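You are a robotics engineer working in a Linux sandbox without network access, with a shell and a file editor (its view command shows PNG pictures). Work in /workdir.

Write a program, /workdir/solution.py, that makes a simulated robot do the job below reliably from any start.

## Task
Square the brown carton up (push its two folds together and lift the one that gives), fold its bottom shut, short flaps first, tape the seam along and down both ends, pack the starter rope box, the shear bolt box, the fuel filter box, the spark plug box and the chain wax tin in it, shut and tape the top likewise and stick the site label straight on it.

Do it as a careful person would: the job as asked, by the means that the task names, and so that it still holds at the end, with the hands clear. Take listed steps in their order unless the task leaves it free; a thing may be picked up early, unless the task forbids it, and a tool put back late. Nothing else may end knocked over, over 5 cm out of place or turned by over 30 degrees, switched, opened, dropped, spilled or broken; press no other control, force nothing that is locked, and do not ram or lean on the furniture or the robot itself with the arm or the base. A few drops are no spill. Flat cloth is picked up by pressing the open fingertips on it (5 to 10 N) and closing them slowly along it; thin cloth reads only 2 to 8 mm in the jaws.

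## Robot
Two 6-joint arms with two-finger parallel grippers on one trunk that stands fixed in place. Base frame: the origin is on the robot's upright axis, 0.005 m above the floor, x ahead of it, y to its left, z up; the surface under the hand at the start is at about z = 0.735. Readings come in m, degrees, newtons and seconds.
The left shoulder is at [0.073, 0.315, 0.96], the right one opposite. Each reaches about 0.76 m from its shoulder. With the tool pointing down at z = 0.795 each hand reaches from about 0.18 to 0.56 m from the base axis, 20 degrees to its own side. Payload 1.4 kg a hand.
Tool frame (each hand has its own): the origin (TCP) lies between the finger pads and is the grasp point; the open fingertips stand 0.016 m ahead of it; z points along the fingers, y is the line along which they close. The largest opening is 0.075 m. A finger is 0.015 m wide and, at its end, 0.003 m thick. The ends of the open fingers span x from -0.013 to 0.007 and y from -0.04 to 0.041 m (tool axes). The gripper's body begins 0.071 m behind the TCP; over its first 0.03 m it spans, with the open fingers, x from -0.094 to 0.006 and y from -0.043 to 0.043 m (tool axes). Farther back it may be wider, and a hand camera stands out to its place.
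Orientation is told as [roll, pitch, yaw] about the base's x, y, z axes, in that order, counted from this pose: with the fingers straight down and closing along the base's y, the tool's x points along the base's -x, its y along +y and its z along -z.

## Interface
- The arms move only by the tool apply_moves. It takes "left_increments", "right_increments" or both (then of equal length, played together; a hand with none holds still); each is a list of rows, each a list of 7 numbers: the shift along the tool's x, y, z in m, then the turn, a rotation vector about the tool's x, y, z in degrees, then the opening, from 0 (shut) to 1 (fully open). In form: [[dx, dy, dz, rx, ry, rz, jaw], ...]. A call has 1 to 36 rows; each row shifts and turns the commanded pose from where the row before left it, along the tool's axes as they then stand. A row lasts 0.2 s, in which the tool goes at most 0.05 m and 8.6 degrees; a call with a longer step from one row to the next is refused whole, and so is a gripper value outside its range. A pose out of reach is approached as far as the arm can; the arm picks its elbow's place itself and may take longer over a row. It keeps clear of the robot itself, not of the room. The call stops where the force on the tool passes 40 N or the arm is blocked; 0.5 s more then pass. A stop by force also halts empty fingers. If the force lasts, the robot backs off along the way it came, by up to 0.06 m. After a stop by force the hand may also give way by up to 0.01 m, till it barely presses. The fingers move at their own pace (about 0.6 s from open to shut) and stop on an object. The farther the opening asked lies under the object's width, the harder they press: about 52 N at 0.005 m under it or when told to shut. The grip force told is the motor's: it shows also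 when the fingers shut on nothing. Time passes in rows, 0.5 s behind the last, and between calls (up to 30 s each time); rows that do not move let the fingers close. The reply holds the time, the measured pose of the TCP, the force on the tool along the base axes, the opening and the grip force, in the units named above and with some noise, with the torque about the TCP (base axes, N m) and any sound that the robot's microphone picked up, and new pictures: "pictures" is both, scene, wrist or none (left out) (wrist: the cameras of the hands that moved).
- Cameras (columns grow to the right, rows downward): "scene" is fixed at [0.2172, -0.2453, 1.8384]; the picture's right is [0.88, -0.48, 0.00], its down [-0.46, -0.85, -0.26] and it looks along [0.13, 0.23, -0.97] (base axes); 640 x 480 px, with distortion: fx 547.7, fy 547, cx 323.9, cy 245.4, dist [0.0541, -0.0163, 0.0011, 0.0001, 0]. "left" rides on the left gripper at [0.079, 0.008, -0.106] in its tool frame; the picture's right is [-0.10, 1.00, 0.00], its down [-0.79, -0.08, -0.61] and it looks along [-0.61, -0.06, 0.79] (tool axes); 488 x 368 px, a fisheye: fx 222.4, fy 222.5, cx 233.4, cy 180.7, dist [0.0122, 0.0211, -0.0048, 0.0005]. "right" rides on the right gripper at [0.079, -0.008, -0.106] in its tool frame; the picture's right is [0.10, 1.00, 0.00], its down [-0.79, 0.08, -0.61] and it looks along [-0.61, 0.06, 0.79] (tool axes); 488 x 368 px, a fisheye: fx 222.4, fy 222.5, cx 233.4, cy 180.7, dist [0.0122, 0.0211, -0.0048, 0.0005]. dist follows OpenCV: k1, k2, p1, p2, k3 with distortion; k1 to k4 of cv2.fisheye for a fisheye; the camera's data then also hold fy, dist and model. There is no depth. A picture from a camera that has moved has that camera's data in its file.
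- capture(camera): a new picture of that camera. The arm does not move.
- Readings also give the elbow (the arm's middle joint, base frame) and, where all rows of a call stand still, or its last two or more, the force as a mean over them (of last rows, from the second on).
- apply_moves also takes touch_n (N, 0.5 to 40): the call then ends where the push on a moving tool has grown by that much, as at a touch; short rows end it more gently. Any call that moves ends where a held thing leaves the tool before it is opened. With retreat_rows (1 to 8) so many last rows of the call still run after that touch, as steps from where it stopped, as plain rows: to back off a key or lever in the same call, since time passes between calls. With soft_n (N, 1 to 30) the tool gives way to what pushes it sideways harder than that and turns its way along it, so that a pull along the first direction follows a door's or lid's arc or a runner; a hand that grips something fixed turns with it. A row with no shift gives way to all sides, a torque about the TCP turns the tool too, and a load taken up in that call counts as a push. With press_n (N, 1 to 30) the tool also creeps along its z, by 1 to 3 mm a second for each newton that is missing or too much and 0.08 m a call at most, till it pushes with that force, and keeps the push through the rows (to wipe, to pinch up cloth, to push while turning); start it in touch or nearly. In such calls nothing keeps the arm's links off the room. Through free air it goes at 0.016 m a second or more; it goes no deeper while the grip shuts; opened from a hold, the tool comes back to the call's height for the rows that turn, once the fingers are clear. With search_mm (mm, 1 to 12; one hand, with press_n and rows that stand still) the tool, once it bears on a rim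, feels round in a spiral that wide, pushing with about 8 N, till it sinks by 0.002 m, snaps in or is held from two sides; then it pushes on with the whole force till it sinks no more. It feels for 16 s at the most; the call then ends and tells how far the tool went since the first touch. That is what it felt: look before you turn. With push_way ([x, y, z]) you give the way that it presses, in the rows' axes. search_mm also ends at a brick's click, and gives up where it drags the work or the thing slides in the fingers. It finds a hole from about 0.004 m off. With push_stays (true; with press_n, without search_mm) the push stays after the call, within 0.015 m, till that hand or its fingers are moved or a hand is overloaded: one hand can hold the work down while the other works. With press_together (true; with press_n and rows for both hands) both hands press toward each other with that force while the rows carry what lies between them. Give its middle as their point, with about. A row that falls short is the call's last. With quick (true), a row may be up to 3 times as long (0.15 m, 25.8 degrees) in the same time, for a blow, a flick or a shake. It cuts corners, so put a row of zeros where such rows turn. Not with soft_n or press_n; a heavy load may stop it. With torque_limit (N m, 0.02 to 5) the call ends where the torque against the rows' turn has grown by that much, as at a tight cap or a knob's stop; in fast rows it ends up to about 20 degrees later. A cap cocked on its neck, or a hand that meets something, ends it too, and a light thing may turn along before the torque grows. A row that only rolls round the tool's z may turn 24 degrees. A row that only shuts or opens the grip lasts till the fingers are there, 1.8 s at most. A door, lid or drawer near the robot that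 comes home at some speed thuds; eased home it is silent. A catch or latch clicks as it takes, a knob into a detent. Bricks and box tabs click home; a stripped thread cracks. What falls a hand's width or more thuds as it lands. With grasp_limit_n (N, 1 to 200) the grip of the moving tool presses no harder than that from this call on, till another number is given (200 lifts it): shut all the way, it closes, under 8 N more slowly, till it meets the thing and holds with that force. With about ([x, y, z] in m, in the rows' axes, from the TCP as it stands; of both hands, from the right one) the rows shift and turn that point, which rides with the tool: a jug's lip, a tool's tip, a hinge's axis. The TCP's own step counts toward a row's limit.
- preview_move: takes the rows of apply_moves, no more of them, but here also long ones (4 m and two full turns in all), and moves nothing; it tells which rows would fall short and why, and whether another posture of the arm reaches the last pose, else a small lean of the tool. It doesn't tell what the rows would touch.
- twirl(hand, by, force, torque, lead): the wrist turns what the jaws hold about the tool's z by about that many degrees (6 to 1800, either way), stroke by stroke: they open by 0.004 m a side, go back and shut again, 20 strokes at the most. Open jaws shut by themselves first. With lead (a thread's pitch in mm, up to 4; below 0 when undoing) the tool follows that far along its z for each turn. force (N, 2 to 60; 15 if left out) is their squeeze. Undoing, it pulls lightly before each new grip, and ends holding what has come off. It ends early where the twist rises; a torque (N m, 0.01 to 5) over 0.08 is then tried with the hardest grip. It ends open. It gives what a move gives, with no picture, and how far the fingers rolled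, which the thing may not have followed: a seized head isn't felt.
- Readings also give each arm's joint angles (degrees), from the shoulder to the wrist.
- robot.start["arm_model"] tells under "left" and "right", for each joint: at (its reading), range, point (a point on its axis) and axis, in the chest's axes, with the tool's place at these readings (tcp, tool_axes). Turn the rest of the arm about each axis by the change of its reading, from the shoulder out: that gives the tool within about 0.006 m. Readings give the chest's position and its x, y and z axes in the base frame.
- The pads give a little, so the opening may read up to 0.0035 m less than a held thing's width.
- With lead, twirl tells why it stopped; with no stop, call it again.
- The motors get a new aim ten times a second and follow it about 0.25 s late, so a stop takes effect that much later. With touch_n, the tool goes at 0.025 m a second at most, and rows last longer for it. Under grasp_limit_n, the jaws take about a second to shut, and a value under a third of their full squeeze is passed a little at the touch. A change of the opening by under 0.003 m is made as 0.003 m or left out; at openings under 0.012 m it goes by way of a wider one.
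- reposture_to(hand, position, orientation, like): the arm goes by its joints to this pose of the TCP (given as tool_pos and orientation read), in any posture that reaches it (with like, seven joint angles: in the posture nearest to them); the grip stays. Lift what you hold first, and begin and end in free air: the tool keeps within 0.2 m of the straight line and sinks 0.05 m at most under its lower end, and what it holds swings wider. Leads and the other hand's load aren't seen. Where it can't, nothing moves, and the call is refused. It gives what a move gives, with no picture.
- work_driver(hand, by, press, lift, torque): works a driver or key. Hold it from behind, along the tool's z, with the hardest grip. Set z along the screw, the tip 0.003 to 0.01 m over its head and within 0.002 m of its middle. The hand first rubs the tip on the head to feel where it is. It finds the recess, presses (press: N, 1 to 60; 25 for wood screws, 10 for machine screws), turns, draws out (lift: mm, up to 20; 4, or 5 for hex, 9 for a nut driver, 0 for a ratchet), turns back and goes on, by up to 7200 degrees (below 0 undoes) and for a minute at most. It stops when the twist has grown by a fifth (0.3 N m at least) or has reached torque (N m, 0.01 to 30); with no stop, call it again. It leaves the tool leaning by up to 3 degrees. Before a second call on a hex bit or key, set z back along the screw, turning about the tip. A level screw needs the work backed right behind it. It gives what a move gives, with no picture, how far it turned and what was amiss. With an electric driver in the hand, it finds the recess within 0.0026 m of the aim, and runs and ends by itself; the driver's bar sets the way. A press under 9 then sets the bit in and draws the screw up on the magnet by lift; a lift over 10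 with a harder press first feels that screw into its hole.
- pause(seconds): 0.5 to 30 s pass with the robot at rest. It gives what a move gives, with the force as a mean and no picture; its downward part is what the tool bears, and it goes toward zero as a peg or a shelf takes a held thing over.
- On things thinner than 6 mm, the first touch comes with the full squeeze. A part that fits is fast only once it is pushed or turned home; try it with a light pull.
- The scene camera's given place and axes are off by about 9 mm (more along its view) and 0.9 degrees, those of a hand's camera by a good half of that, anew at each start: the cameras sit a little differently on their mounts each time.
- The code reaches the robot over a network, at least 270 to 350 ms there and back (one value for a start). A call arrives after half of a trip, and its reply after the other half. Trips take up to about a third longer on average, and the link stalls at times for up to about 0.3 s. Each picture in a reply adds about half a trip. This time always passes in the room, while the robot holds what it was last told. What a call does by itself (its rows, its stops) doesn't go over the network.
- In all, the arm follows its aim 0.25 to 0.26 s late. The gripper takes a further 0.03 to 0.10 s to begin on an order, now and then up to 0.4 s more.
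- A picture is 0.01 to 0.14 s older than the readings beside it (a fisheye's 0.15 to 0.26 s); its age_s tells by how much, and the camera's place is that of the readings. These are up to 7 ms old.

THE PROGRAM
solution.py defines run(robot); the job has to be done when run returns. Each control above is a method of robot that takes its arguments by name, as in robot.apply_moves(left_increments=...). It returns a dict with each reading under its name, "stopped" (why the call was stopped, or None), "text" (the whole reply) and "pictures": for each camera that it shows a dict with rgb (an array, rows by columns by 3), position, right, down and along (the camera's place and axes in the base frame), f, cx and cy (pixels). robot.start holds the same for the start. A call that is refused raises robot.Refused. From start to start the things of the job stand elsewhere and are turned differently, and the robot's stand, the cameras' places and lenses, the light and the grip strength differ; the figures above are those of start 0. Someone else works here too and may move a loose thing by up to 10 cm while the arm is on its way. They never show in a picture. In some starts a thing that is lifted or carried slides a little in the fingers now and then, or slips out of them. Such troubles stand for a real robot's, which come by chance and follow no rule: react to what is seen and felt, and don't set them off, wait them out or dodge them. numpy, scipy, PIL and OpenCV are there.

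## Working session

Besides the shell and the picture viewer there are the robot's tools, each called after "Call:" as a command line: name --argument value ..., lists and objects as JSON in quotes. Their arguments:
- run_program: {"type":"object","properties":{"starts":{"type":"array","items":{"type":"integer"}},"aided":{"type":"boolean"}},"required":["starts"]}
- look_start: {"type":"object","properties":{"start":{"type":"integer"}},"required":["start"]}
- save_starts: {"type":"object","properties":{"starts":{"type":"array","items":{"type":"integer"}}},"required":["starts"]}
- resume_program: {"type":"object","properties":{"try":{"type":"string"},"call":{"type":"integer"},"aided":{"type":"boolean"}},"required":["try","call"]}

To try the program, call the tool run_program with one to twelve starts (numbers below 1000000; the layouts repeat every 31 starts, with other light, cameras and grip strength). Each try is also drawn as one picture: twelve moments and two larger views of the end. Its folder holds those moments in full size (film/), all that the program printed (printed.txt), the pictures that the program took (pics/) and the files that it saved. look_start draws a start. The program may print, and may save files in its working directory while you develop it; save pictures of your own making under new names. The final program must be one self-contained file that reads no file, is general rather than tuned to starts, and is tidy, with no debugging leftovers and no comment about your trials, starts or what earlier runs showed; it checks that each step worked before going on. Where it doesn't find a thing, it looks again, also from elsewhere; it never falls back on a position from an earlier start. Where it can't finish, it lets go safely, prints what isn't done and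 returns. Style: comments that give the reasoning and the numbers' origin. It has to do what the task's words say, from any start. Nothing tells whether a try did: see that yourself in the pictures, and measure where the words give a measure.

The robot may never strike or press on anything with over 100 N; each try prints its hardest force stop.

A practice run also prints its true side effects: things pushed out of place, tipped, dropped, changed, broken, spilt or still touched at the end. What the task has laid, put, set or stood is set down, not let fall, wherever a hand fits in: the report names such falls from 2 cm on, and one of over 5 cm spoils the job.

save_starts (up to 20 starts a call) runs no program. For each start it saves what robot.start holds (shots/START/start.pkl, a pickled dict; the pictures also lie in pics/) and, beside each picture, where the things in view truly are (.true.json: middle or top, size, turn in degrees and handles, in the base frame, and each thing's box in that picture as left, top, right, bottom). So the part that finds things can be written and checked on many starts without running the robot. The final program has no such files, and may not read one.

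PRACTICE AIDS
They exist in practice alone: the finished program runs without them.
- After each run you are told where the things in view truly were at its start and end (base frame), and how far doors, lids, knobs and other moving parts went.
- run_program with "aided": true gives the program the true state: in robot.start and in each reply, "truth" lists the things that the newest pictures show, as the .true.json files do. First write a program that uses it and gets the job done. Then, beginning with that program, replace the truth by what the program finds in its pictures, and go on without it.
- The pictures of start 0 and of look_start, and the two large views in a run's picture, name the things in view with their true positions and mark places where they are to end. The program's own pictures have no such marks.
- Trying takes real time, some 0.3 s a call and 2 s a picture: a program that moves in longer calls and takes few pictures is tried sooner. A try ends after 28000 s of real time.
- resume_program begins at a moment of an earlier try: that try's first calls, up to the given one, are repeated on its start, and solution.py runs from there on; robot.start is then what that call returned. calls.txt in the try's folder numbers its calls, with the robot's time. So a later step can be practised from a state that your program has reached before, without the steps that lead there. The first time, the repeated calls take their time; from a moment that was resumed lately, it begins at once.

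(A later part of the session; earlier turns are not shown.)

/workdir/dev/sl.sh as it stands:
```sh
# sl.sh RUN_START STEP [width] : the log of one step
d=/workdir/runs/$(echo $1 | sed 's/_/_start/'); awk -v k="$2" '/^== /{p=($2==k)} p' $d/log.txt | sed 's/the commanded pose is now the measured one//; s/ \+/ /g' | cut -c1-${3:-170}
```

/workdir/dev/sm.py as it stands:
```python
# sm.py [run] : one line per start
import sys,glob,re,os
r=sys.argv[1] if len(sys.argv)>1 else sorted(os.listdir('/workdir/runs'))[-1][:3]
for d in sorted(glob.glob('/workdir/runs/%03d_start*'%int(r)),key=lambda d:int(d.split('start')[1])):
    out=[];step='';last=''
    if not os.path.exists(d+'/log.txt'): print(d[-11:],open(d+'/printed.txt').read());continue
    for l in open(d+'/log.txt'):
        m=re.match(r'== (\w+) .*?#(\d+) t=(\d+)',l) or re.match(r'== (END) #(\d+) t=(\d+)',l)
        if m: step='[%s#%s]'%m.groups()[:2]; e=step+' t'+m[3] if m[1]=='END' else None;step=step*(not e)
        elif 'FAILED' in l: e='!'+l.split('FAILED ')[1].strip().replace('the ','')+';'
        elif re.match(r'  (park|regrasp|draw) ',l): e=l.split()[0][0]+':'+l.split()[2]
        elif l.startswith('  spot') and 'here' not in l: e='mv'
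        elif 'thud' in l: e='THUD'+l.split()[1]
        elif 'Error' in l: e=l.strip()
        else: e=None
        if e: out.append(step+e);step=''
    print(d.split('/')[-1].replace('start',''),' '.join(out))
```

```bash
cd /workdir && python3 dev/sm.py 126 && wc -l src/*.py
```

```text
126_22 [1#18]p:gun !#43 a move ended early (stopped in row 4 (right hand): force on tool passed its limit at 40 N (readings are from after stop); commanded pose is now measured one); !#60 carton does not stay square; !#75 a move ended early (stopped in row 1 (right hand): force on tool passed its limit at 40 N (readings are from after stop); commanded pose is now measured one); !#79 there is no room to square carton up; !#81 there is no room to square carton up; !#83 there is no room to square carton up;
126_23 [1#18]p:plug p:gun !#49 a move ended early (stopped in row 3 (right hand): force on tool passed its limit at 40 N (readings are from after stop); commanded pose is now measured one); [3#74]mv [4#103]mv [8#169]mv [14#264]mv [15#286]!#303 reposture_to was refused: it found no way there; nothing moved; !#303 a move ended early (out of reach); !#306 reposture_to was refused: it found no way there; nothing moved; !#306 a move ended early (out of reach); !#318 reposture_to was refused: it found no way there; nothing moved; !#318 a move ended early (out of reach); !#321 reposture_to was refused: it found no way there; nothing moved; !#321 a move ended early (out of reach); !#333 reposture_to was refused: it found no way there; nothing moved; !#333 a move ended early (out of reach); !#336 reposture_to was refused: it found no way there; nothing moved; !#336 a move ended early (out of reach); !#341 there is no room to run tape gun; mv !#368 reposture_to was refused: it found no way there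; nothing moved; !#368 a move ended early (out of reach); !#382 reposture_to was refused: it found no way there; nothing moved; !#382 a move ended early (out of reach); !#385 reposture_to was refused: it found no way there; nothing moved; !#385 a move ended early (out of reach);
126_24 [1#18]p:filter p:plug [4#84]mv [8#150]mv [10#185]mv [11#206]THUD#214 !#215 a move ended early (stopped in row 8 (left hand): held thing left tool; commanded pose is now measured one); [12#231]mv [14#273]mv [END#361] t1207
126_25 [1#18]p:gun [4#73]mv [8#140]mv [10#174]r:filter [14#244]mv [END#333] t1131
126_26 [1#18]p:plug p:gun [4#87]mv [5#109]!#135 tape has not run from end to end in one piece; [8#176]mv [12#238]r:wax [14#282]mv [15#304]!#330 tape has not run from end to end in one piece; !#353 tape has not run from end to end in one piece; !#375 tape has not run from end to end in one piece; [END#455] t1526
126_27 [1#18]p:plug p:gun !#49 a move ended early (stopped in row 2 (right hand): force on tool passed its limit at 40 N (readings are from after stop); commanded pose is now measured one); !#65 a move ended early (stopped in row 1 (right hand): force on tool passed its limit at 43 N (readings are from after stop); commanded pose is now measured one); !#79 carton does not stay square; !#81 there is no room to square carton up; !#83 there is no room to square carton up; !#85 there is no room to square carton up;
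126_28 [1#18]p:filter p:gun [4#85]mv [8#151]mv [14#247]mv [15#269]!#286 reposture_to was refused: it found no way there; nothing moved; !#286 a move ended early (out of reach); !#289 reposture_to was refused: it found no way there; nothing moved; !#289 a move ended early (out of reach); [17#314]!#326 label is still on feeder; !#340 label is still on feeder; !#354 label is still on feeder; !#368 label is still on feeder; !#382 label is still on feeder; !#396 label is still on feeder;
126_30 [1#18]p:filter [3#53]mv [4#82]mv [5#104]!#131 tape has not run from end to end in one piece; [7#158]!#172 a move ended early (stopped in row 14 (left hand): held thing left tool; commanded pose is now measured one); [8#176]mv [11#225]!#231 grasp missed spark plug box; !#235 spark plug box is not where hands expect it; [14#284]mv [15#306]!#323 a move ended early (out of reach); !#326 a move ended early (out of reach); !#338 a move ended early (out of reach); !#341 a move ended early (out of reach); !#353 a move ended early (out of reach); !#356 a move ended early (out of reach); !#368 a move ended early (out of reach); !#371 a move ended early (out of reach); !#383 a move ended early (out of reach); !#386 a move ended early (out of reach); !#398 a move ended early (out of reach); !#401 a move ended early (out of reach);
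   170 src/a_geometry.py
   205 src/b_motion.py
   173 src/c_cameras.py
   177 src/d_shapes.py
   201 src/e_sight.py
   221 src/f_things.py
   316 src/g_bench.py
   185 src/h_carrying.py
   172 src/i_squaring.py
   272 src/j_spots.py
    99 src/k_flaps.py
   157 src/l_taping.py
    63 src/m_packing.py
   125 src/n_label.py
    68 src/z_run.py
  2604 total
```

```bash
cd /workdir && cat src/i_squaring.py
```

```text
# ---------------------------------------------------------------- squaring the carton up

# The carton lies on one long wall. Its left fold stays on the table; the right one rises. Shut
# fingertips hardly slide on card or table, so they land first, push only then, and follow the card.
FLAT = LONG + SHORT + CARD
# As the tube goes over to the left it is slid to the right, so that it stays above where it lay.
SLIDE = 0.085
NEARLY_FLAT = 18  # up to this angle the tube opens only under a hard push
SQUARE_ENOUGH = 77  # from here the short flaps push the walls square as they go down
# A crease springs back by some 50 degrees: from 135 to about square. The stages give the corner's
# angle, the share of the slide, and how hard the right fold is pushed to the left and down.
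SQUARING = [(42, 0, 10, 2.8), (55, 0, 7, 2.5), (70, 0, 4.5, 2), (80, 0, 4, 2), (88, 0.4, 3.5, 2),
            (100, 1, 3, 2), (107, 1, 3, 7), (120, 1, 2, 8), *[(145, 1, 1, 9)] * 12, (120, 1, 0, 3), (100, 1, 0, 0)]


def diagonal(corner):
    """From the left fold's hinge to the right one's."""
    return np.array([LONG + SHORT * cos(corner), 0, SHORT * sin(corner)])


def left_fold(pose, corner=2):
    """A frame on the table under the lying carton's left fold, x to the right and y away."""
    return pose @ shift(-diagonal(corner)[0] / 2)


def off(aim, way, force=NO_FORCE):
    """An aim moved some way; it pushes only if a force is given."""
    return Aim(shift(*way) @ aim.pose, aim.gap, force, aim.at)


def touching(frame, place, attitude, point=FINGERTIP, force=NO_FORCE, gap=0.0):
    """The aim that puts a point of the fingers at a place, all told in a frame."""
    return Aim(frame @ shift(*place - apply(attitude, point)) @ attitude, gap, frame[:3, :3] @ force,
               np.array(point))


def squaring_paths(frame, goal, corner, arm):
    """On the flat carton a push has a lever of only 3 mm to open it, and none at all if it bears on
    the card's outer edges. So each hand pokes its fold with one corner of its tips, tilted such that
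    this is as high as the hinge when they stand on the table: 4 mm on the left, 9 mm on the right.
    The right hand is open, so that its other finger can bear down on the tube once it leans over."""
    stages = [(max(angle, corner), between(frame, goal, share), np.array([push, 0, press]))
              for angle, share, push, press in SQUARING]

    def stopping(pitch, lean):
        def at(there, x, z, force=NO_FORCE):
            return touching(there, [x, 0, z], hand(0 * Z, 103, pitch, lean), [0.006, -0.002, TIP], force)
        # The tips stand on the table while the wall is a ramp; later the hand draws back from it.
        x = -0.004 - CARD * sin(corner)
        return [at(frame, x, 0.08), *[at(frame, x, 0.003)] * 2,
                *(at(there, x, 0.003, push[0] * (X - Z) / 2 - 2 * Z) if angle < 80 else
                  at(there, -0.007 - 0.0024 * max(angle - 100, 0), 0.012, push[0] * X * (angle < 110))
                  for angle, there, push in stages), at(goal, -0.04, 0.07)]

    def pushing(pitch, lean):
        gap = 0.017 / sin(lean) / cos(pitch)  # the upper tip is 17 mm higher than the lower one

        def at(there, angle, x, z=0.0, force=NO_FORCE):
            return touching(there, diagonal(angle) + [x, 0, CARD * (angle < NEARLY_FLAT) + z],
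                            hand(0 * Z, 103, pitch, lean), [-0.009, -gap / 2, TIP], force, gap)
        flat = corner < NEARLY_FLAT
        return [at(frame, corner, 0.012, 0.08), at(frame, 2, 0.007) if flat else at(frame, corner, 0.019),
                at(frame, corner, -0.008 * flat),
                *(at(there, angle, 0, 0, -push) for angle, there, push in stages),
                at(goal, 80, 0.03, 0.05)]

    if arm.side > 0:
        paths = [stopping(pitch, -44) for pitch in (20, 10, 30, 40)]
    else:
        paths = [pushing(*tilt) for tilt in ((32, 24), (34, 17), (29, 30))]
    return [(k / 1000, path) for k, path in enumerate(paths)]


def sliding_paths(start, end, arm):
    """A fingertip grips the card about three times as well as the table does."""
    for pitch, out, far in itertools.product((20, 30, 40, 5), (0.15, 0.11), (-0.03, 0.03)):
        def on(frame, height, force=NO_FORCE):
            return touching(frame, [-out * arm.side, far, 0.013 + height], hand(0 * Z, 90, pitch), force=force)
        drag = 1.2 * unit(change_of(start, end)[:3]) - 2 * Z
        yield abs(pitch - 20) / 1e4 + (0.15 - out) / 50, [
            on(start, 0.09), on(start, 0), on(start, 0, -2 * Z), on(end, 0, drag), on(end, 0), on(end, 0.07)]


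def squaring_needs(bench):
    fold = left_fold(np.eye(4))
    return [Need(arm, squaring_paths(fold, fold @ shift(SLIDE), 2, arm)) for arm in bench.arms]


def place_to_square_up(bench):
    """Where the flat carton should lie for both hands to have room at its folds, and one to raise it."""
    carton, blocks, across = bench.carton, bench.fixtures(), turn(Z, CROSSWISE)
    tube = carton.at(left_fold(across) @ shift(SLIDE + LONG / 2))
    tube.corner = 90
    needs = squaring_needs(bench)
    pinches = [Need(arm, [(cost, carried(inv(across), path[:7]))
                          for cost, path in raising_paths(tube, ahead(tube.pose), arm)]) for arm in bench.arms]

    def room_for(pose):
        # The near flaps may hang over the table's edge, but not the walls.
        spare = standing_room(bench, carton, [pose], overhang=0.055)[0] + 0.005
        if spare > 0:
            spare = min(spare, room_at(pose, needs, blocks) - 0.003)
        return min(spare, max(room_at(pose, [need], blocks) for need in pinches)) if spare > 0 else spare

    changes = itertools.product(np.arange(-5, 6) * 0.02, np.arange(-5, 3) * 0.025, (0, -8, 8))
    return choose([(np.hypot(x, y) / 50 + abs(yaw) / 8000 + 0.004 * bool(x or y or yaw),
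                    carton.pose @ placed(x, y, 0, yaw)) for x, y, yaw in changes], room_for,
                  "square the carton up")


def make_room(bench):
    """Put aside what lies round the carton, and slide it to where it can be squared up."""
    carton = bench.carton
    for _ in range(4):
        pose = place_to_square_up(bench)
        LOG('  slide', change_of(carton.pose, pose)[[0, 1, 5]])
        make_way(bench, [hull(carton, pose, -0.003)], pose, squaring_needs(bench))
        if np.allclose(pose, carton.pose):
            return
        bench.move(bench.reach_for_carton(lambda arm: sliding_paths(carton.pose, pose, arm),
                                        "slide the carton"), speed=0.06)
        carton.pose = pose
        bench.find(carton, bench.look())


def break_open(bench, stop, poke):
    """Push the flat carton's folds together and lift the right one. The card first comes up as one
    stiff plate, and gives at 12 to 20 N. Tells whether it did."""
    left, right = bench.arms
    way = bench.carton.pose[:3, :3]
    bench.move({arm: [arm.aim._replace(force=-3.5 * Z)] for arm in bench.arms})
    poke = off(poke, (right.pose - right.aim.pose)[2, 3] * Z, way @ [-2, 0, -1])
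    bench.move({right: [off(poke, 0.015 * way[:, 0]), poke]}, speed=0.02)

    def squeeze(*stages):
        """The left tips bear on the table, whose friction takes half the push."""
        bench.move({left: [stop._replace(force=way @ (force * (X - Z) / 2 - 2 * Z)) for _, force in stages],
                    right: [off(poke, way @ (fold - flat), -force * way @ unit(fold))
                            for fold, force in stages]}, speed=0.05)
        return norm(left.tip - right.tip)

    flat = diagonal(bench.carton.corner)
    raised = unit(diagonal(36)) * norm(flat)
    rigid = squeeze((flat, 6), (raised, 7))
    gave = any(squeeze((raised, force)) < rigid - 0.008 for force in range(11, 27, 3))
    LOG('gave', gave, norm(bench.right.aim.force), STATE(bench))
    if not gave:
        squeeze((raised, 7), (flat, 6), (flat, 0))
    return gave


def square_up(bench):
    """Open the tube, and bend it so far past square that it springs back to square."""
    carton = bench.carton
    if carton.corner < AJAR:
        make_room(bench)
    goal = left_fold(carton.pose, carton.corner) @ shift(SLIDE * (carton.corner < 45))
    paths = bench.reach_for_carton(
        lambda arm: squaring_paths(left_fold(carton.pose, carton.corner), goal, carton.corner, arm),
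        "square the carton up")
    bench.move({arm: path[:2] for arm, path in paths.items()}, speed=0.06, grasp_limit_n=200)
    flat = carton.corner < NEARLY_FLAT
    if not flat or break_open(bench, *(path[2] for path in paths.values())):
        bench.move({arm: path[2 + flat:] for arm, path in paths.items()}, speed=0.06)
        carton.corner, carton.pose = 85, goal @ shift(diagonal(85)[0] / 2)
    else:
        bench.move({arm: path[1::-1] for arm, path in paths.items()}, speed=0.06)
    bench.find(carton, bench.look())
    if carton.corner < SQUARE_ENOUGH:
        raise Failed("the carton does not stay square")
```

```bash
cd /workdir && sh dev/sl.sh 126_22 1 220
```

```text
== 1 square the carton up #18 t=49 cpu=12
 slide [0.08 0. 0. ]
 park tape gun
 fit #20 tape gun [ 0.485 -0.235] [17] m0.81 616 d[0 0 0] 
 take tape gun |r e[-2 1 -1] 0d F[1 0 2] g21
 down |r e[0 1 2] 0d F[ 3 0 -4] g21
 fit #28 tape gun [ 0.641 -0.265] [38] m0.80 524 d[3 0 1] 
 fit #30 carton [0.41 0.049] [-80 1 0 0 0 2] m0.95 1367 d[0 0 0] brown=[0.404, 0.123] -80
 fit #32 carton [ 0.426 -0.026] [-80 1 0 0 1 1] m0.90 1198 d[2 4 0] brown=[0.419, 0.049] -80
 slide [0. 0. 0.]
 fit #34 carton [ 0.426 -0.024] [-80 1 0 0 1 3] m0.94 939 d[-1 1 0] brown=[0.419, 0.049] -80
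gave True 14 |l e[-2 0 -3] 0d F[0 8 9] g0 |r e[-16 10 -9] 4d F[ 2 -11 5] g49
 !! #41 {'stopped': 'stopped in row 4 (right hand): the force on the tool passed its limit at 40 N (the readings are from after the stop); '} |l e[ 0 3 -2] 1d F[-1 4 3] g0 |r e[-10 21 2] 2d F[ 0 -1 0] g48
 FAILED #43 a move ended early (stopped in row 4 (right hand): the force on the tool passed its limit at 40 N (the readings are from after the stop); )
 slide [ 0. -0. 0.]
 fit #47 carton [ 0.425 -0.028] [-84 8 0 0 1 3] m0.91 819 d[ 0 -4 -4] lw=9 brown=[0.425, 0.045] -84
gave False 26 |l e[-4 -1 -3] 1d F[ 0 11 14] g0 |r e[-14 15 2] 4d F[ 2 -24 12] g50
 fit #60 carton [ 0.427 -0.02 ] [-88 7 0 1 1 3] m0.92 876 d[ 2 8 -3] lw=8 brown=[0.429, 0.054] -88
 FAILED #60 the carton does not stay square
 fit #64 carton [ 0.426 -0.02 ] [-88 8 1 1 1 2] m0.90 914 d[-1 0 0] lw=8 brown=[0.429, 0.054] -88
 !! #73 {'stopped': 'stopped in row 1 (right hand): the force on the tool passed its limit at 40 N (the readings are from after the stop); '} |l e[6 5 1] 2d F[1 2 2] g0 |r e[-14 22 3] 5d F[0 0 1] g48
 FAILED #75 a move ended early (stopped in row 1 (right hand): the force on the tool passed its limit at 40 N (the readings are from after the stop); )
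 fit #79 carton [0.423 0.006] [-91 11 1 1 1 3] m0.86 852 d[-3 26 -3] lw=12 brown=[0.43, 0.079] -91
 FAILED #79 there is no room to square the carton up
 FAILED #81 there is no room to square the carton up
 FAILED #83 there is no room to square the carton up
needed:1191 <- choose_path:1208 <- <lambda>:1419 <- reach_for:1405 <- reach_for_carton:1418 <- square_up:1808 <- persist:1472 <- run:2692
 > fail #86 t=204 |l e[0 0 1] 0d F[ 1 1 -2] g0 |r e[0 0 0] 0d F[-3 1 0] g48 lw=12 brown=[0.43, 0.079] -91
```

```bash
cd /workdir && cat src/a_geometry.py src/b_motion.py
```

```text
"""Square up a carton, fold and tape its bottom, pack it, fold and tape its top, label it.

Lengths are in metres, angles in degrees, forces in newtons; a pose is a 4 x 4 matrix. Places are
told in the table frame: the base frame, raised so that the table's top is at z = 0.
"""
import contextlib
import copy
import itertools
from collections import namedtuple

import cv2
import numpy as np
from scipy.linalg import block_diag
from scipy.sparse import coo_matrix
from scipy.sparse.csgraph import connected_components, dijkstra
from scipy.spatial.transform import Rotation


class Failed(Exception):
    """A step did not do what it should."""


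# ---------------------------------------------------------------- geometry

X, Y, Z = np.eye(3)
inv = np.linalg.inv


def cos(degrees):
    return np.cos(np.radians(degrees))


def sin(degrees):
    return np.sin(np.radians(degrees))


def norm(v):
    return np.linalg.norm(v, axis=-1)


def unit(v):
    return v / np.maximum(norm(v), 1e-12)[..., None]


def wrap(degrees, period=360):
    return (degrees + period / 2) % period - period / 2


def shift(x=0.0, y=0.0, z=0.0):
    pose = np.eye(4)
    pose[:3, 3] = x, y, z
    return pose


def turn(axis, degrees):
    """A turn about X, Y or Z; an array of angles gives an array of poses."""
    i, j = (np.argmax(axis) + [1, 2]) % 3
    pose = np.zeros(np.shape(degrees) + (4, 4)) + np.eye(4)
    pose[..., i, i] = pose[..., j, j] = cos(degrees)
    pose[..., j, i] = sin(degrees)
    pose[..., i, j] = -pose[..., j, i]
    return pose


def nudge(change):
    """The pose for a shift and a rotation vector, six numbers in all."""
    pose = shift(*change[:3])
    pose[:3, :3] = Rotation.from_rotvec(change[3:6], degrees=True).as_matrix()
    return pose


def change_of(a, b):
    """The six numbers for which a @ nudge(...) is b."""
    step = inv(a) @ b
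    return np.r_[step[:3, 3], Rotation.from_matrix(step[:3, :3]).as_rotvec(degrees=True)]


def between(a, b, share):
    return a @ nudge(change_of(a, b) * share)


def placed(x, y, z, yaw):
    return shift(x, y, z) @ turn(Z, yaw)


def yaw_of(pose):
    return np.degrees(np.arctan2(pose[..., 1, 0], pose[..., 0, 0]))


def upright(pose):
    """The pose on the table under one that is nearly level."""
    return placed(*pose[:2, 3], 0, yaw_of(pose))


def apply(pose, points):
    return np.asarray(points, float) @ pose[:3, :3].T + pose[:3, 3]


# ---------------------------------------------------------------- the arms' kinematics

# Sizes and ranges are those of robot.start["arm_model"]. Its third joint never moves and is left
# out; the forearm is cranked against the elbow's reading.
SIDES = {"left": 1, "right": -1}
UPPER_ARM, FOREARM, WRIST_LINK, CRANK = 0.264, 0.2522, 0.0738, 13.76
WRIST_TO_TCP = np.array([0.044, 0.0, 0.1664])
JOINT_LOW = np.array([-148, -88, 2, -88, 2, -118])
JOINT_HIGH = np.array([173, 118, 175, 88, 178, 118])
TIP = 0.016  # the fingertips stand this far ahead of the TCP
OPENING = 0.075


class Chain:
    """The six moving joints of the arm on one side."""

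    def __init__(self, side, table_height=0.0):
        self.side = side
        self.axes = np.array([-side * Z, Y, Y, Y, -side * X, -side * Z])
        self.shoulder = shift(0.06, 0.3 * side, 0.96 - table_height)

    def links(self, q):
        """The frames of the joints and of the tool, for joint angles of shape (..., 6)."""
        q = np.moveaxis(np.asarray(q, float), -1, 0)
        steps = [self.shoulder @ turn(Z, -self.side * q[0]),
                 shift(0.02) @ turn(Y, q[1]),
                 shift(z=UPPER_ARM) @ turn(Y, q[2] - CRANK),
                 shift(z=FOREARM) @ turn(Y, q[3] + CRANK),
                 shift(z=WRIST_LINK) @ turn(X, -self.side * (q[4] - 90)),
                 turn(Z, -self.side * q[5]),
                 shift(*WRIST_TO_TCP)]
        return np.stack(list(itertools.accumulate(steps, np.matmul)), -3)

    def joints_for(self, tool):
        """Joint angles for tool poses, and their margin in degrees to a stop. Near full stretch
        the readings are poor; there 2.5 mm count as a degree."""
        tool = inv(self.shoulder) @ tool
        wrist = tool[..., :3, 3] - tool[..., :3, :3] @ WRIST_TO_TCP
        swing = np.degrees(np.arctan2(wrist[..., 1], wrist[..., 0]))
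        local = turn(Z, -swing) @ tool
        slope = np.degrees(np.arctan2(local[..., 0, 2], local[..., 2, 2])) % 360
        bend = np.degrees(np.arcsin(np.clip(-local[..., 1, 2], -1, 1)))
        roll = np.degrees(np.arctan2(local[..., 1, 0], local[..., 1, 1]))
        out = norm(wrist[..., :2]) - 0.02 - WRIST_LINK * sin(slope)
        up = wrist[..., 2] - WRIST_LINK * cos(slope)
        span = np.hypot(out, up)
        elbow = (span ** 2 - UPPER_ARM ** 2 - FOREARM ** 2) / (2 * UPPER_ARM * FOREARM)
        elbow = np.degrees(np.arccos(np.clip(elbow, -1, 1)))
        lift = np.degrees(np.arctan2(out, up)
                          - np.arctan2(FOREARM * sin(elbow), UPPER_ARM + FOREARM * cos(elbow)))
        q = np.stack([-self.side * swing, lift, elbow + CRANK, slope - lift - elbow - CRANK,
                      90 - self.side * bend, -self.side * roll], -1)
        margin = np.minimum(q - JOINT_LOW, JOINT_HIGH - q).min(-1)
        return q, np.minimum(margin, (UPPER_ARM + FOREARM - span) * 400)

    def torques(self, frames, point, force):
        """The joint torques that a force at a point gives."""
        axes = (frames[..., :6, :3, :3] @ self.axes[..., None])[..., 0]
        return (axes * np.cross(point - frames[..., :6, :3, 3], force)).sum(-1)

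    def own_weight(self, frames):
        """Joint torques from the links' weights (estimated from their sizes), at their middles."""
        ends = frames[:, :3, 3]
        middles = np.vstack([(ends[1:5] + ends[2:6]) / 2, apply(frames[5], [0.015, 0, 0.075])])
        weights = np.array([12.7, 9.8, 4.4, 3.9, 6.9])
        return np.tril(self.torques(frames, middles[:, None], -weights[:, None, None] * Z), 1).sum(0)


def hand(point, yaw=0.0, pitch=0.0, lean=0.0):
    """The tool pose with the fingertips at a point. From straight down, the fingers are swung to
    the left by lean, forward by pitch, and the whole is turned about the upright by yaw."""
    return placed(*point, yaw) @ turn(Y, -pitch) @ turn(X, lean) @ turn(Y, 180) @ shift(z=-TIP)


# ---------------------------------------------------------------- moving the arms

# The joints give like springs (degrees per N m, from 80 and 10 N m per radian), and friction makes
# them trail their command by TRAIL. Unseen by the motors, the links bend by a further 7 % of that
# give and the gears have a little play. All this is fed forward, so that a hand gets to where it
# is sent and pushes there with the force that is asked.
GIVE = np.degrees(1 / np.array([80, 80, 80, 10, 10, 10]))
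TRAIL = np.array([0.2, 0.68, 0.6, 0.46, 0.41, 0.37])
BEND, PLAY = 0.07 * GIVE, 0.12
SWEEP = np.array([1.7, 1.7, 1.4, 1, 1, 1])  # how far a degree of each joint moves the hand
NO_FORCE = np.zeros(3)
FINGERTIP = TIP * Z

# Where a hand is to go: the tool's pose, the jaws' gap (None keeps it), the force that it is to
# exert there and the point of the tool frame that exerts it.
Aim = namedtuple("Aim", "pose gap force at", defaults=(None, NO_FORCE, FINGERTIP))
# What a hand carries: its weight, and its centre of mass, pose and shape in the tool frame.
Load = namedtuple("Load", "thing weight centre seat blocks balls",
                  defaults=(None, 0.0, FINGERTIP, None, (), np.zeros((0, 4))))


class Arm(Chain):
    """One arm: what it was last told, what it reads, and how its readings are off."""

    def __init__(self, name, reply):
        super().__init__(SIDES[name], 0.74)  # good to a centimetre; the survey measures it
        self.name = name
        self.zero_error = np.zeros(6)
        self.heading = np.zeros(6)  # the way each joint last went, from -1 to 1
        self.load = Load()
        self.read(reply)
        self.command = self.read_pose
        self.mount = inv(self.read_pose) @ camera_pose(reply["pictures"][name])
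        self.aim = Aim(self.links(self.read_joints)[-1], OPENING)
        self.grey = None  # the table's colour in this hand's camera
        self.motor_aim = self.read_joints

    def read(self, reply):
        self.read_pose = shift(*reply[self.name + "_tool_pos"])
        turned = Rotation.from_euler("xyz", reply[self.name + "_orientation"], degrees=True)
        self.read_pose[:3, :3] = turned.as_matrix() * [-1, 1, -1]
        self.read_joints = np.delete(reply[self.name + "_joint angles"], 2)
        self.gap = reply[self.name + "_finger_gap"]
        self.felt = np.array(reply[self.name + "_force"])

    def strain(self, q, aim):
        """The joint torques from load and push, and the joints' unread bending with them."""
        frames = self.links(q)
        outer = (self.torques(frames, apply(frames[-1], aim.at), -aim.force)
                 + self.torques(frames, apply(frames[-1], self.load.centre),
                           -self.load.weight * Z))
        total = outer + self.own_weight(frames)
        # The play is taken up the way the torque goes; an unloaded link lags behind its motor.
        return outer, BEND * total + PLAY * np.tanh(total * GIVE * 9 - self.heading * 2)

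    @property
    def joints(self):
        q = self.read_joints + self.zero_error
        return q + self.strain(q, self.aim)[1]

    @property
    def pose(self):
        return self.links(self.joints)[-1]

    @property
    def tip(self):
        return apply(self.pose, FINGERTIP)

    @property
    def miss(self):
        """How far the point that it works with is from its aim."""
        return apply(self.pose, self.aim.at) - apply(self.aim.pose, self.aim.at)

    def command_for(self, aim):
        q, margin = self.joints_for(aim.pose)
        if margin < -4:  # more than any zero error could make up for
            raise Failed(f"the {self.name} hand cannot reach that far")
        outer, bent = self.strain(q, aim)
        q = q - self.zero_error - GIVE * outer
        self.heading = np.clip(self.heading + (q - self.motor_aim) / 0.12, -1, 1)
        self.motor_aim = q
        # The elbow is kept a little bent: stretched, it could go over to the other side.
        q = np.clip(q - bent + TRAIL * self.heading, JOINT_LOW + [1, 1, 18, 1, 1, 1], JOINT_HIGH - 1)
        return Chain(self.side).links(q)[-1]

    def increment(self, command, gap):
        row = [*change_of(self.command, command).tolist(), float(gap / OPENING)]
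        self.command, self.aim = command, self.aim._replace(gap=gap)
        return row


def blend(a, b, share):
    """An aim part of the way from a to b; b's point of action goes along a straight line."""
    at = shift(*b.at)
    return Aim(between(a.pose @ at, b.pose @ at, share) @ inv(at), a.gap if b.gap is None else b.gap,
               a.force + (b.force - a.force) * share, b.at)


def rows_needed(a, b, step, swing):
    change = change_of(a, b)
    return int(max(norm(change[:3]) / step, norm(change[3:]) / swing) + 0.999)


def in_step(paths, speed, rest):
    """Each arm's aims along its path, in rows of 0.2 s; a turn counts as a shift 0.2 m from its
    axis, and a force builds up by 2 N a row at most."""
    ways = {arm: [arm.aim] for arm in paths}
    for k in range(max(map(len, paths.values())) + rest):
        legs = [(ways[arm][-1], path[min(k, len(path) - 1)]) for arm, path in paths.items()]
        count = max(max(rows_needed(a.pose, b.pose, 0.2 * speed, np.degrees(speed)),
                        int(norm(b.force - a.force) / 2), 1) for a, b in legs)
        for way, (a, b) in zip(ways.values(), legs):
            way += [blend(a, b, (n + 1) / count) for n in range(count)]
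    return {arm: way[1:] for arm, way in ways.items()}


def within_limits(rows):
    """Rows of (command, gap) for each arm, with those cut up that are longer than the robot takes."""
    short, last = [], {arm: (arm.command, None) for arm in rows[0]}
    for row in rows:
        parts = max(1, *(rows_needed(last[arm][0], row[arm][0], 0.049, 8.5) for arm in row))
        short += [{arm: (between(last[arm][0], command, (n + 1) / parts), gap)
                   for arm, (command, gap) in row.items()} for n in range(parts)]
        last = row
    return short


def eased(routes):
    """Joint angles, row by row, along lines from each arm's aim through its route."""
    routes = {arm: np.array([arm.joints_for(arm.aim.pose)[0], *route]) for arm, route in routes.items()}
    along = {arm: np.r_[0, np.cumsum(norm(np.diff(route, axis=0) * SWEEP))]
             for arm, route in routes.items()}
    count = int(max(way[-1] for way in along.values()) / 9) + 4
    shares = np.cumsum(np.minimum(np.minimum(np.arange(count) + 1, count - np.arange(count)), 4))
    return {arm: np.transpose([np.interp(shares / shares[-1] * along[arm][-1], along[arm], column)
                               for column in route.T]) for arm, route in routes.items()}


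class Rig:
    """The robot with both its arms."""

    def __init__(self, robot):
        self.robot = robot
        self.left, self.right = self.arms = [Arm(name, robot.start) for name in SIDES]

    def call(self, control, **arguments):
        try:
            reply = getattr(self.robot, control)(**arguments)
        except self.robot.Refused as refusal:
            raise Failed(f"{control} was refused: {refusal}") from refusal
        for arm in self.arms:
            arm.read(reply)
        return reply

    def move(self, paths, speed=0.12, rest=0, **options):
        """Take arms through their lists of aims, in step with each other, and then stand still
        for some rows. Returns the last reply, with all that was heard on the way."""
        ways, heard = in_step(paths, speed, rest), ""
        rows = within_limits([{arm: (arm.command_for(aim), aim.gap) for arm, aim in zip(ways, aims)}
                              for aims in zip(*ways.values())])
        for first in range(0, len(rows), 36):
            part = {arm.name + "_increments": [arm.increment(*row[arm]) for row in rows[first:first + 36]]
                    for arm in paths}
            reply = self.call("apply_moves", **part, **options)
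            heard += str(reply.get("heard") or "")
            if reply["stopped"] or any("out of reach" in key for key in reply):
                self.lose_track(paths)
                raise Failed(f"a move ended early ({reply['stopped'] or 'out of reach'})")
        for arm, way in ways.items():
            arm.aim = way[-1]
        return dict(reply, heard=heard)

    def lose_track(self, arms):
        """After a broken-off call the command is unknown; going to the pose as read sets it."""
        for arm in arms:
            pose = arm.command = arm.read_pose
            angles = Rotation.from_matrix(pose[:3, :3] * [-1, 1, -1]).as_euler("xyz", degrees=True)
            try:
                self.call("reposture_to", hand=arm.name, position=pose[:3, 3].tolist(),
                          orientation=angles.tolist())
            except Failed:
                pass  # a stop by force has itself put the command there
            arm.aim = Aim(arm.pose, arm.aim.gap)

    def shut(self, arm, grip):
        """Shut the jaws with some force; the reply may come while they still creep."""
        for _ in range(5):
            before = arm.gap
            self.move({arm: [arm.aim._replace(gap=0)]}, grasp_limit_n=grip)
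            if before - arm.gap < 0.001:
                return

    def swing(self, ways, gap=None):
        """Take arms through joint angles, one set of them a row."""
        return self.move({arm: [Aim(pose, gap) for pose in arm.links(way)[:, -1]]
                          for arm, way in ways.items()}, speed=0.5)

    def look(self, arms=None):
        """New views from the hands' cameras. A picture is up to 0.26 s old and the arm trails by
        as much again, so the arms first stand still."""
        arms = arms or self.arms
        reply = self.move({arm: [arm.aim] for arm in arms}, pictures="wrist")
        return [View(reply["pictures"][arm.name], arm, self.arms) for arm in arms]
```

```bash
cd /workdir && sh dev/sl.sh 126_27 1 220 | tail -22; sh dev/sl.sh 126_23 1 220 | tail -9; ls runs 2>/dev/null | head -3; ls -d */126_* | head -3; cat dev/pv.py
```

```text
 down |r e[-3 0 1] 0d F[-2 0 -2] g21
 fit #38 tape gun [ 0.657 -0.362] [-7] m0.70 464 d[ 2 -1 0] 
 fit #40 carton [ 0.525 -0.022] [-84 0 1 1 0 2] m0.99 937 d[1 2 0] brown=[0.522, 0.052] -84
gave True 14 |l e[ 0 -2 -1] 1d F[ 2 9 10] g0 |r e[-13 10 -7] 3d F[ -1 -12 5] g49
 !! #47 {'stopped': 'stopped in row 2 (right hand): the force on the tool passed its limit at 40 N (the readings are from after the stop); '} |l e[3 2 0] 1d F[-2 3 4] g0 |r e[-11 9 -5] 2d F[ 0 -3 0] g48
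 FAILED #49 a move ended early (stopped in row 2 (right hand): the force on the tool passed its limit at 40 N (the readings are from after the stop); )
 slide [0. 0. 0.]
 fit #53 carton [ 0.518 -0.02 ] [-83 7 2 1 0 2] m0.97 900 d[-7 2 1] lw=7 brown=[0.513, 0.054] -83
gave True 23 |l e[ 1 0 -2] 1d F[ 2 10 11] g0 |r e[-9 26 15] 7d F[ -1 -21 14] g49
 !! #63 {'stopped': 'stopped in row 1 (right hand): the force on the tool passed its limit at 43 N (the readings are from after the stop); '} |l e[4 3 2] 1d F[-3 5 5] g0 |r e[-7 38 28] 9d F[ 1 -2 1] g49
 FAILED #65 a move ended early (stopped in row 1 (right hand): the force on the tool passed its limit at 43 N (the readings are from after the stop); )
 fit #69 carton [ 0.527 -0.031] [-83 13 2 1 0 1] m0.93 875 d[ 9 -11 1] lw=14 brown=[0.522, 0.042] -82
 fit #71 carton [ 0.526 -0.03 ] [-82 13 3 2 0 1] m0.93 919 d[-2 1 0] lw=14 brown=[0.522, 0.042] -82
gave True 11 |l e[-1 1 -2] 0d F[2 5 7] g0 |r e[-32 56 0] 12d F[1 0 1] g48
 fit #79 carton NO [ 0.533 -0.05 ] [-82 71 2 2 0 1] m0.21 935 d[ 13 -13 1] lw=7 brown=[0.534, -0.028] -82
 fit #79 carton [ 0.542 -0.103] [-82 6 3 2 1 1] m0.92 1022 d[ 22 -65 2] lw=7 brown=[0.534, -0.028] -82
 FAILED #79 the carton does not stay square
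 FAILED #81 there is no room to square the carton up
 FAILED #83 there is no room to square the carton up
 FAILED #85 there is no room to square the carton up
needed:1191 <- choose_path:1208 <- <lambda>:1419 <- reach_for:1405 <- reach_for_carton:1418 <- square_up:1808 <- persist:1472 <- run:2692
 > fail #88 t=210 |l e[-3 1 -2] 1d F[ 0 0 -1] g0 |r e[-1 0 -3] 0d F[0 0 1] g48 lw=7 brown=[0.534, -0.028] -82
 fit #38 tape gun [ 0.629 -0.271] [3] m0.81 506 d[2 0 0] 
 fit #40 carton [0.497 0.069] [-73 2 -1 0 1 2] m0.99 936 d[-1 1 0] brown=[0.483, 0.14] -73
gave True 14 |l e[-1 1 -1] 0d F[-3 10 10] g0 |r e[-14 13 -5] 3d F[ 1 -12 7] g49
 !! #47 {'stopped': 'stopped in row 3 (right hand): the force on the tool passed its limit at 40 N (the readings are from after the stop); '} |l e[ 3 5 -1] 1d F[-2 3 1] g0 |r e[-11 20 3] 2d F[ 2 -1 0] g49
 FAILED #49 a move ended early (stopped in row 3 (right hand): the force on the tool passed its limit at 40 N (the readings are from after the stop); )
 slide [0. 0. 0.]
 fit #53 carton [0.495 0.069] [-74 8 1 0 2 1] m0.93 835 d[-3 0 -1] lw=8 brown=[0.483, 0.14] -75
gave True 23 |l e[-1 1 -1] 0d F[-2 11 14] g0 |r e[-10 21 8] 5d F[ 5 -18 10] g49
 fit #65 carton [0.496 0.054] [-75 85 0 0 2 1] m0.93 741 d[-6 1 -1] lw=87 brown=[0.501, 0.059] -75
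003_start0
004_start21
005_start0
runs/126_start22
runs/126_start23
runs/126_start24
# pv.py size RUN_START:n[lrs],n.. ... : chosen pictures of several runs -> v/a.png
import sys;exec(open('/workdir/dev/env.py').read())
S=int(sys.argv[1]);ims=[];lab=[]
for a in sys.argv[2:]:
    run,ns=a.split(':');d=glob.glob('/workdir/runs/%03d_start%s'%tuple(map(int,run.split('_'))))[0]
    for n in ns.split(','):
        c=n.lstrip('0123456789') or 'lrs'
        for f in sorted(glob.glob(d+'/views/%03d_[%s]*.pkl'%(int(n.rstrip('lrs')),c))):
            im=pickle.load(open(f,'rb'))['rgb'][...,::-1];ims.append(cv2.resize(np.ascontiguousarray(im if 'scene' in f else im[::-1,::-1]),(S,S*3//4),interpolation=cv2.INTER_AREA));lab.append(run.split('_')[1]+':'+os.path.basename(f)[:5])
mont(ims,min(len(ims),1560//S),1,'/workdir/v/a.png',lab)
```

```bash
cd /workdir && ls runs/126_start22 runs/126_start22/film; sed -n 34,44p runs/126_start22/calls.txt | cut -c1-400; grep -h "^gave" runs/1[12]*/printed.txt | cut -c1-120 | head -50
```

```text
runs/126_start22:
calls.txt
fail.pkl
film
film.png
log.txt
pics
printed.txt
solution.py
state00.pkl
state01.pkl
views

runs/126_start22/film:
00_0s.png
01_14s.png
02_31s.png
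03_42s.png
04_80s.png
05_99s.png
06_112s.png
07_132s.png
08_150s.png
09_170s.png
10_202s.png
11_205s.png
34 118.8 s apply_moves
35 122.0 s apply_moves
36 123.1 s apply_moves
37 125.0 s apply_moves
38 128.0 s apply_moves
39 129.3 s apply_moves
40 130.4 s apply_moves
41 131.9 s apply_moves
42 133.1 s reposture_to
43 134.3 s reposture_to
44 136.1 s apply_moves
```

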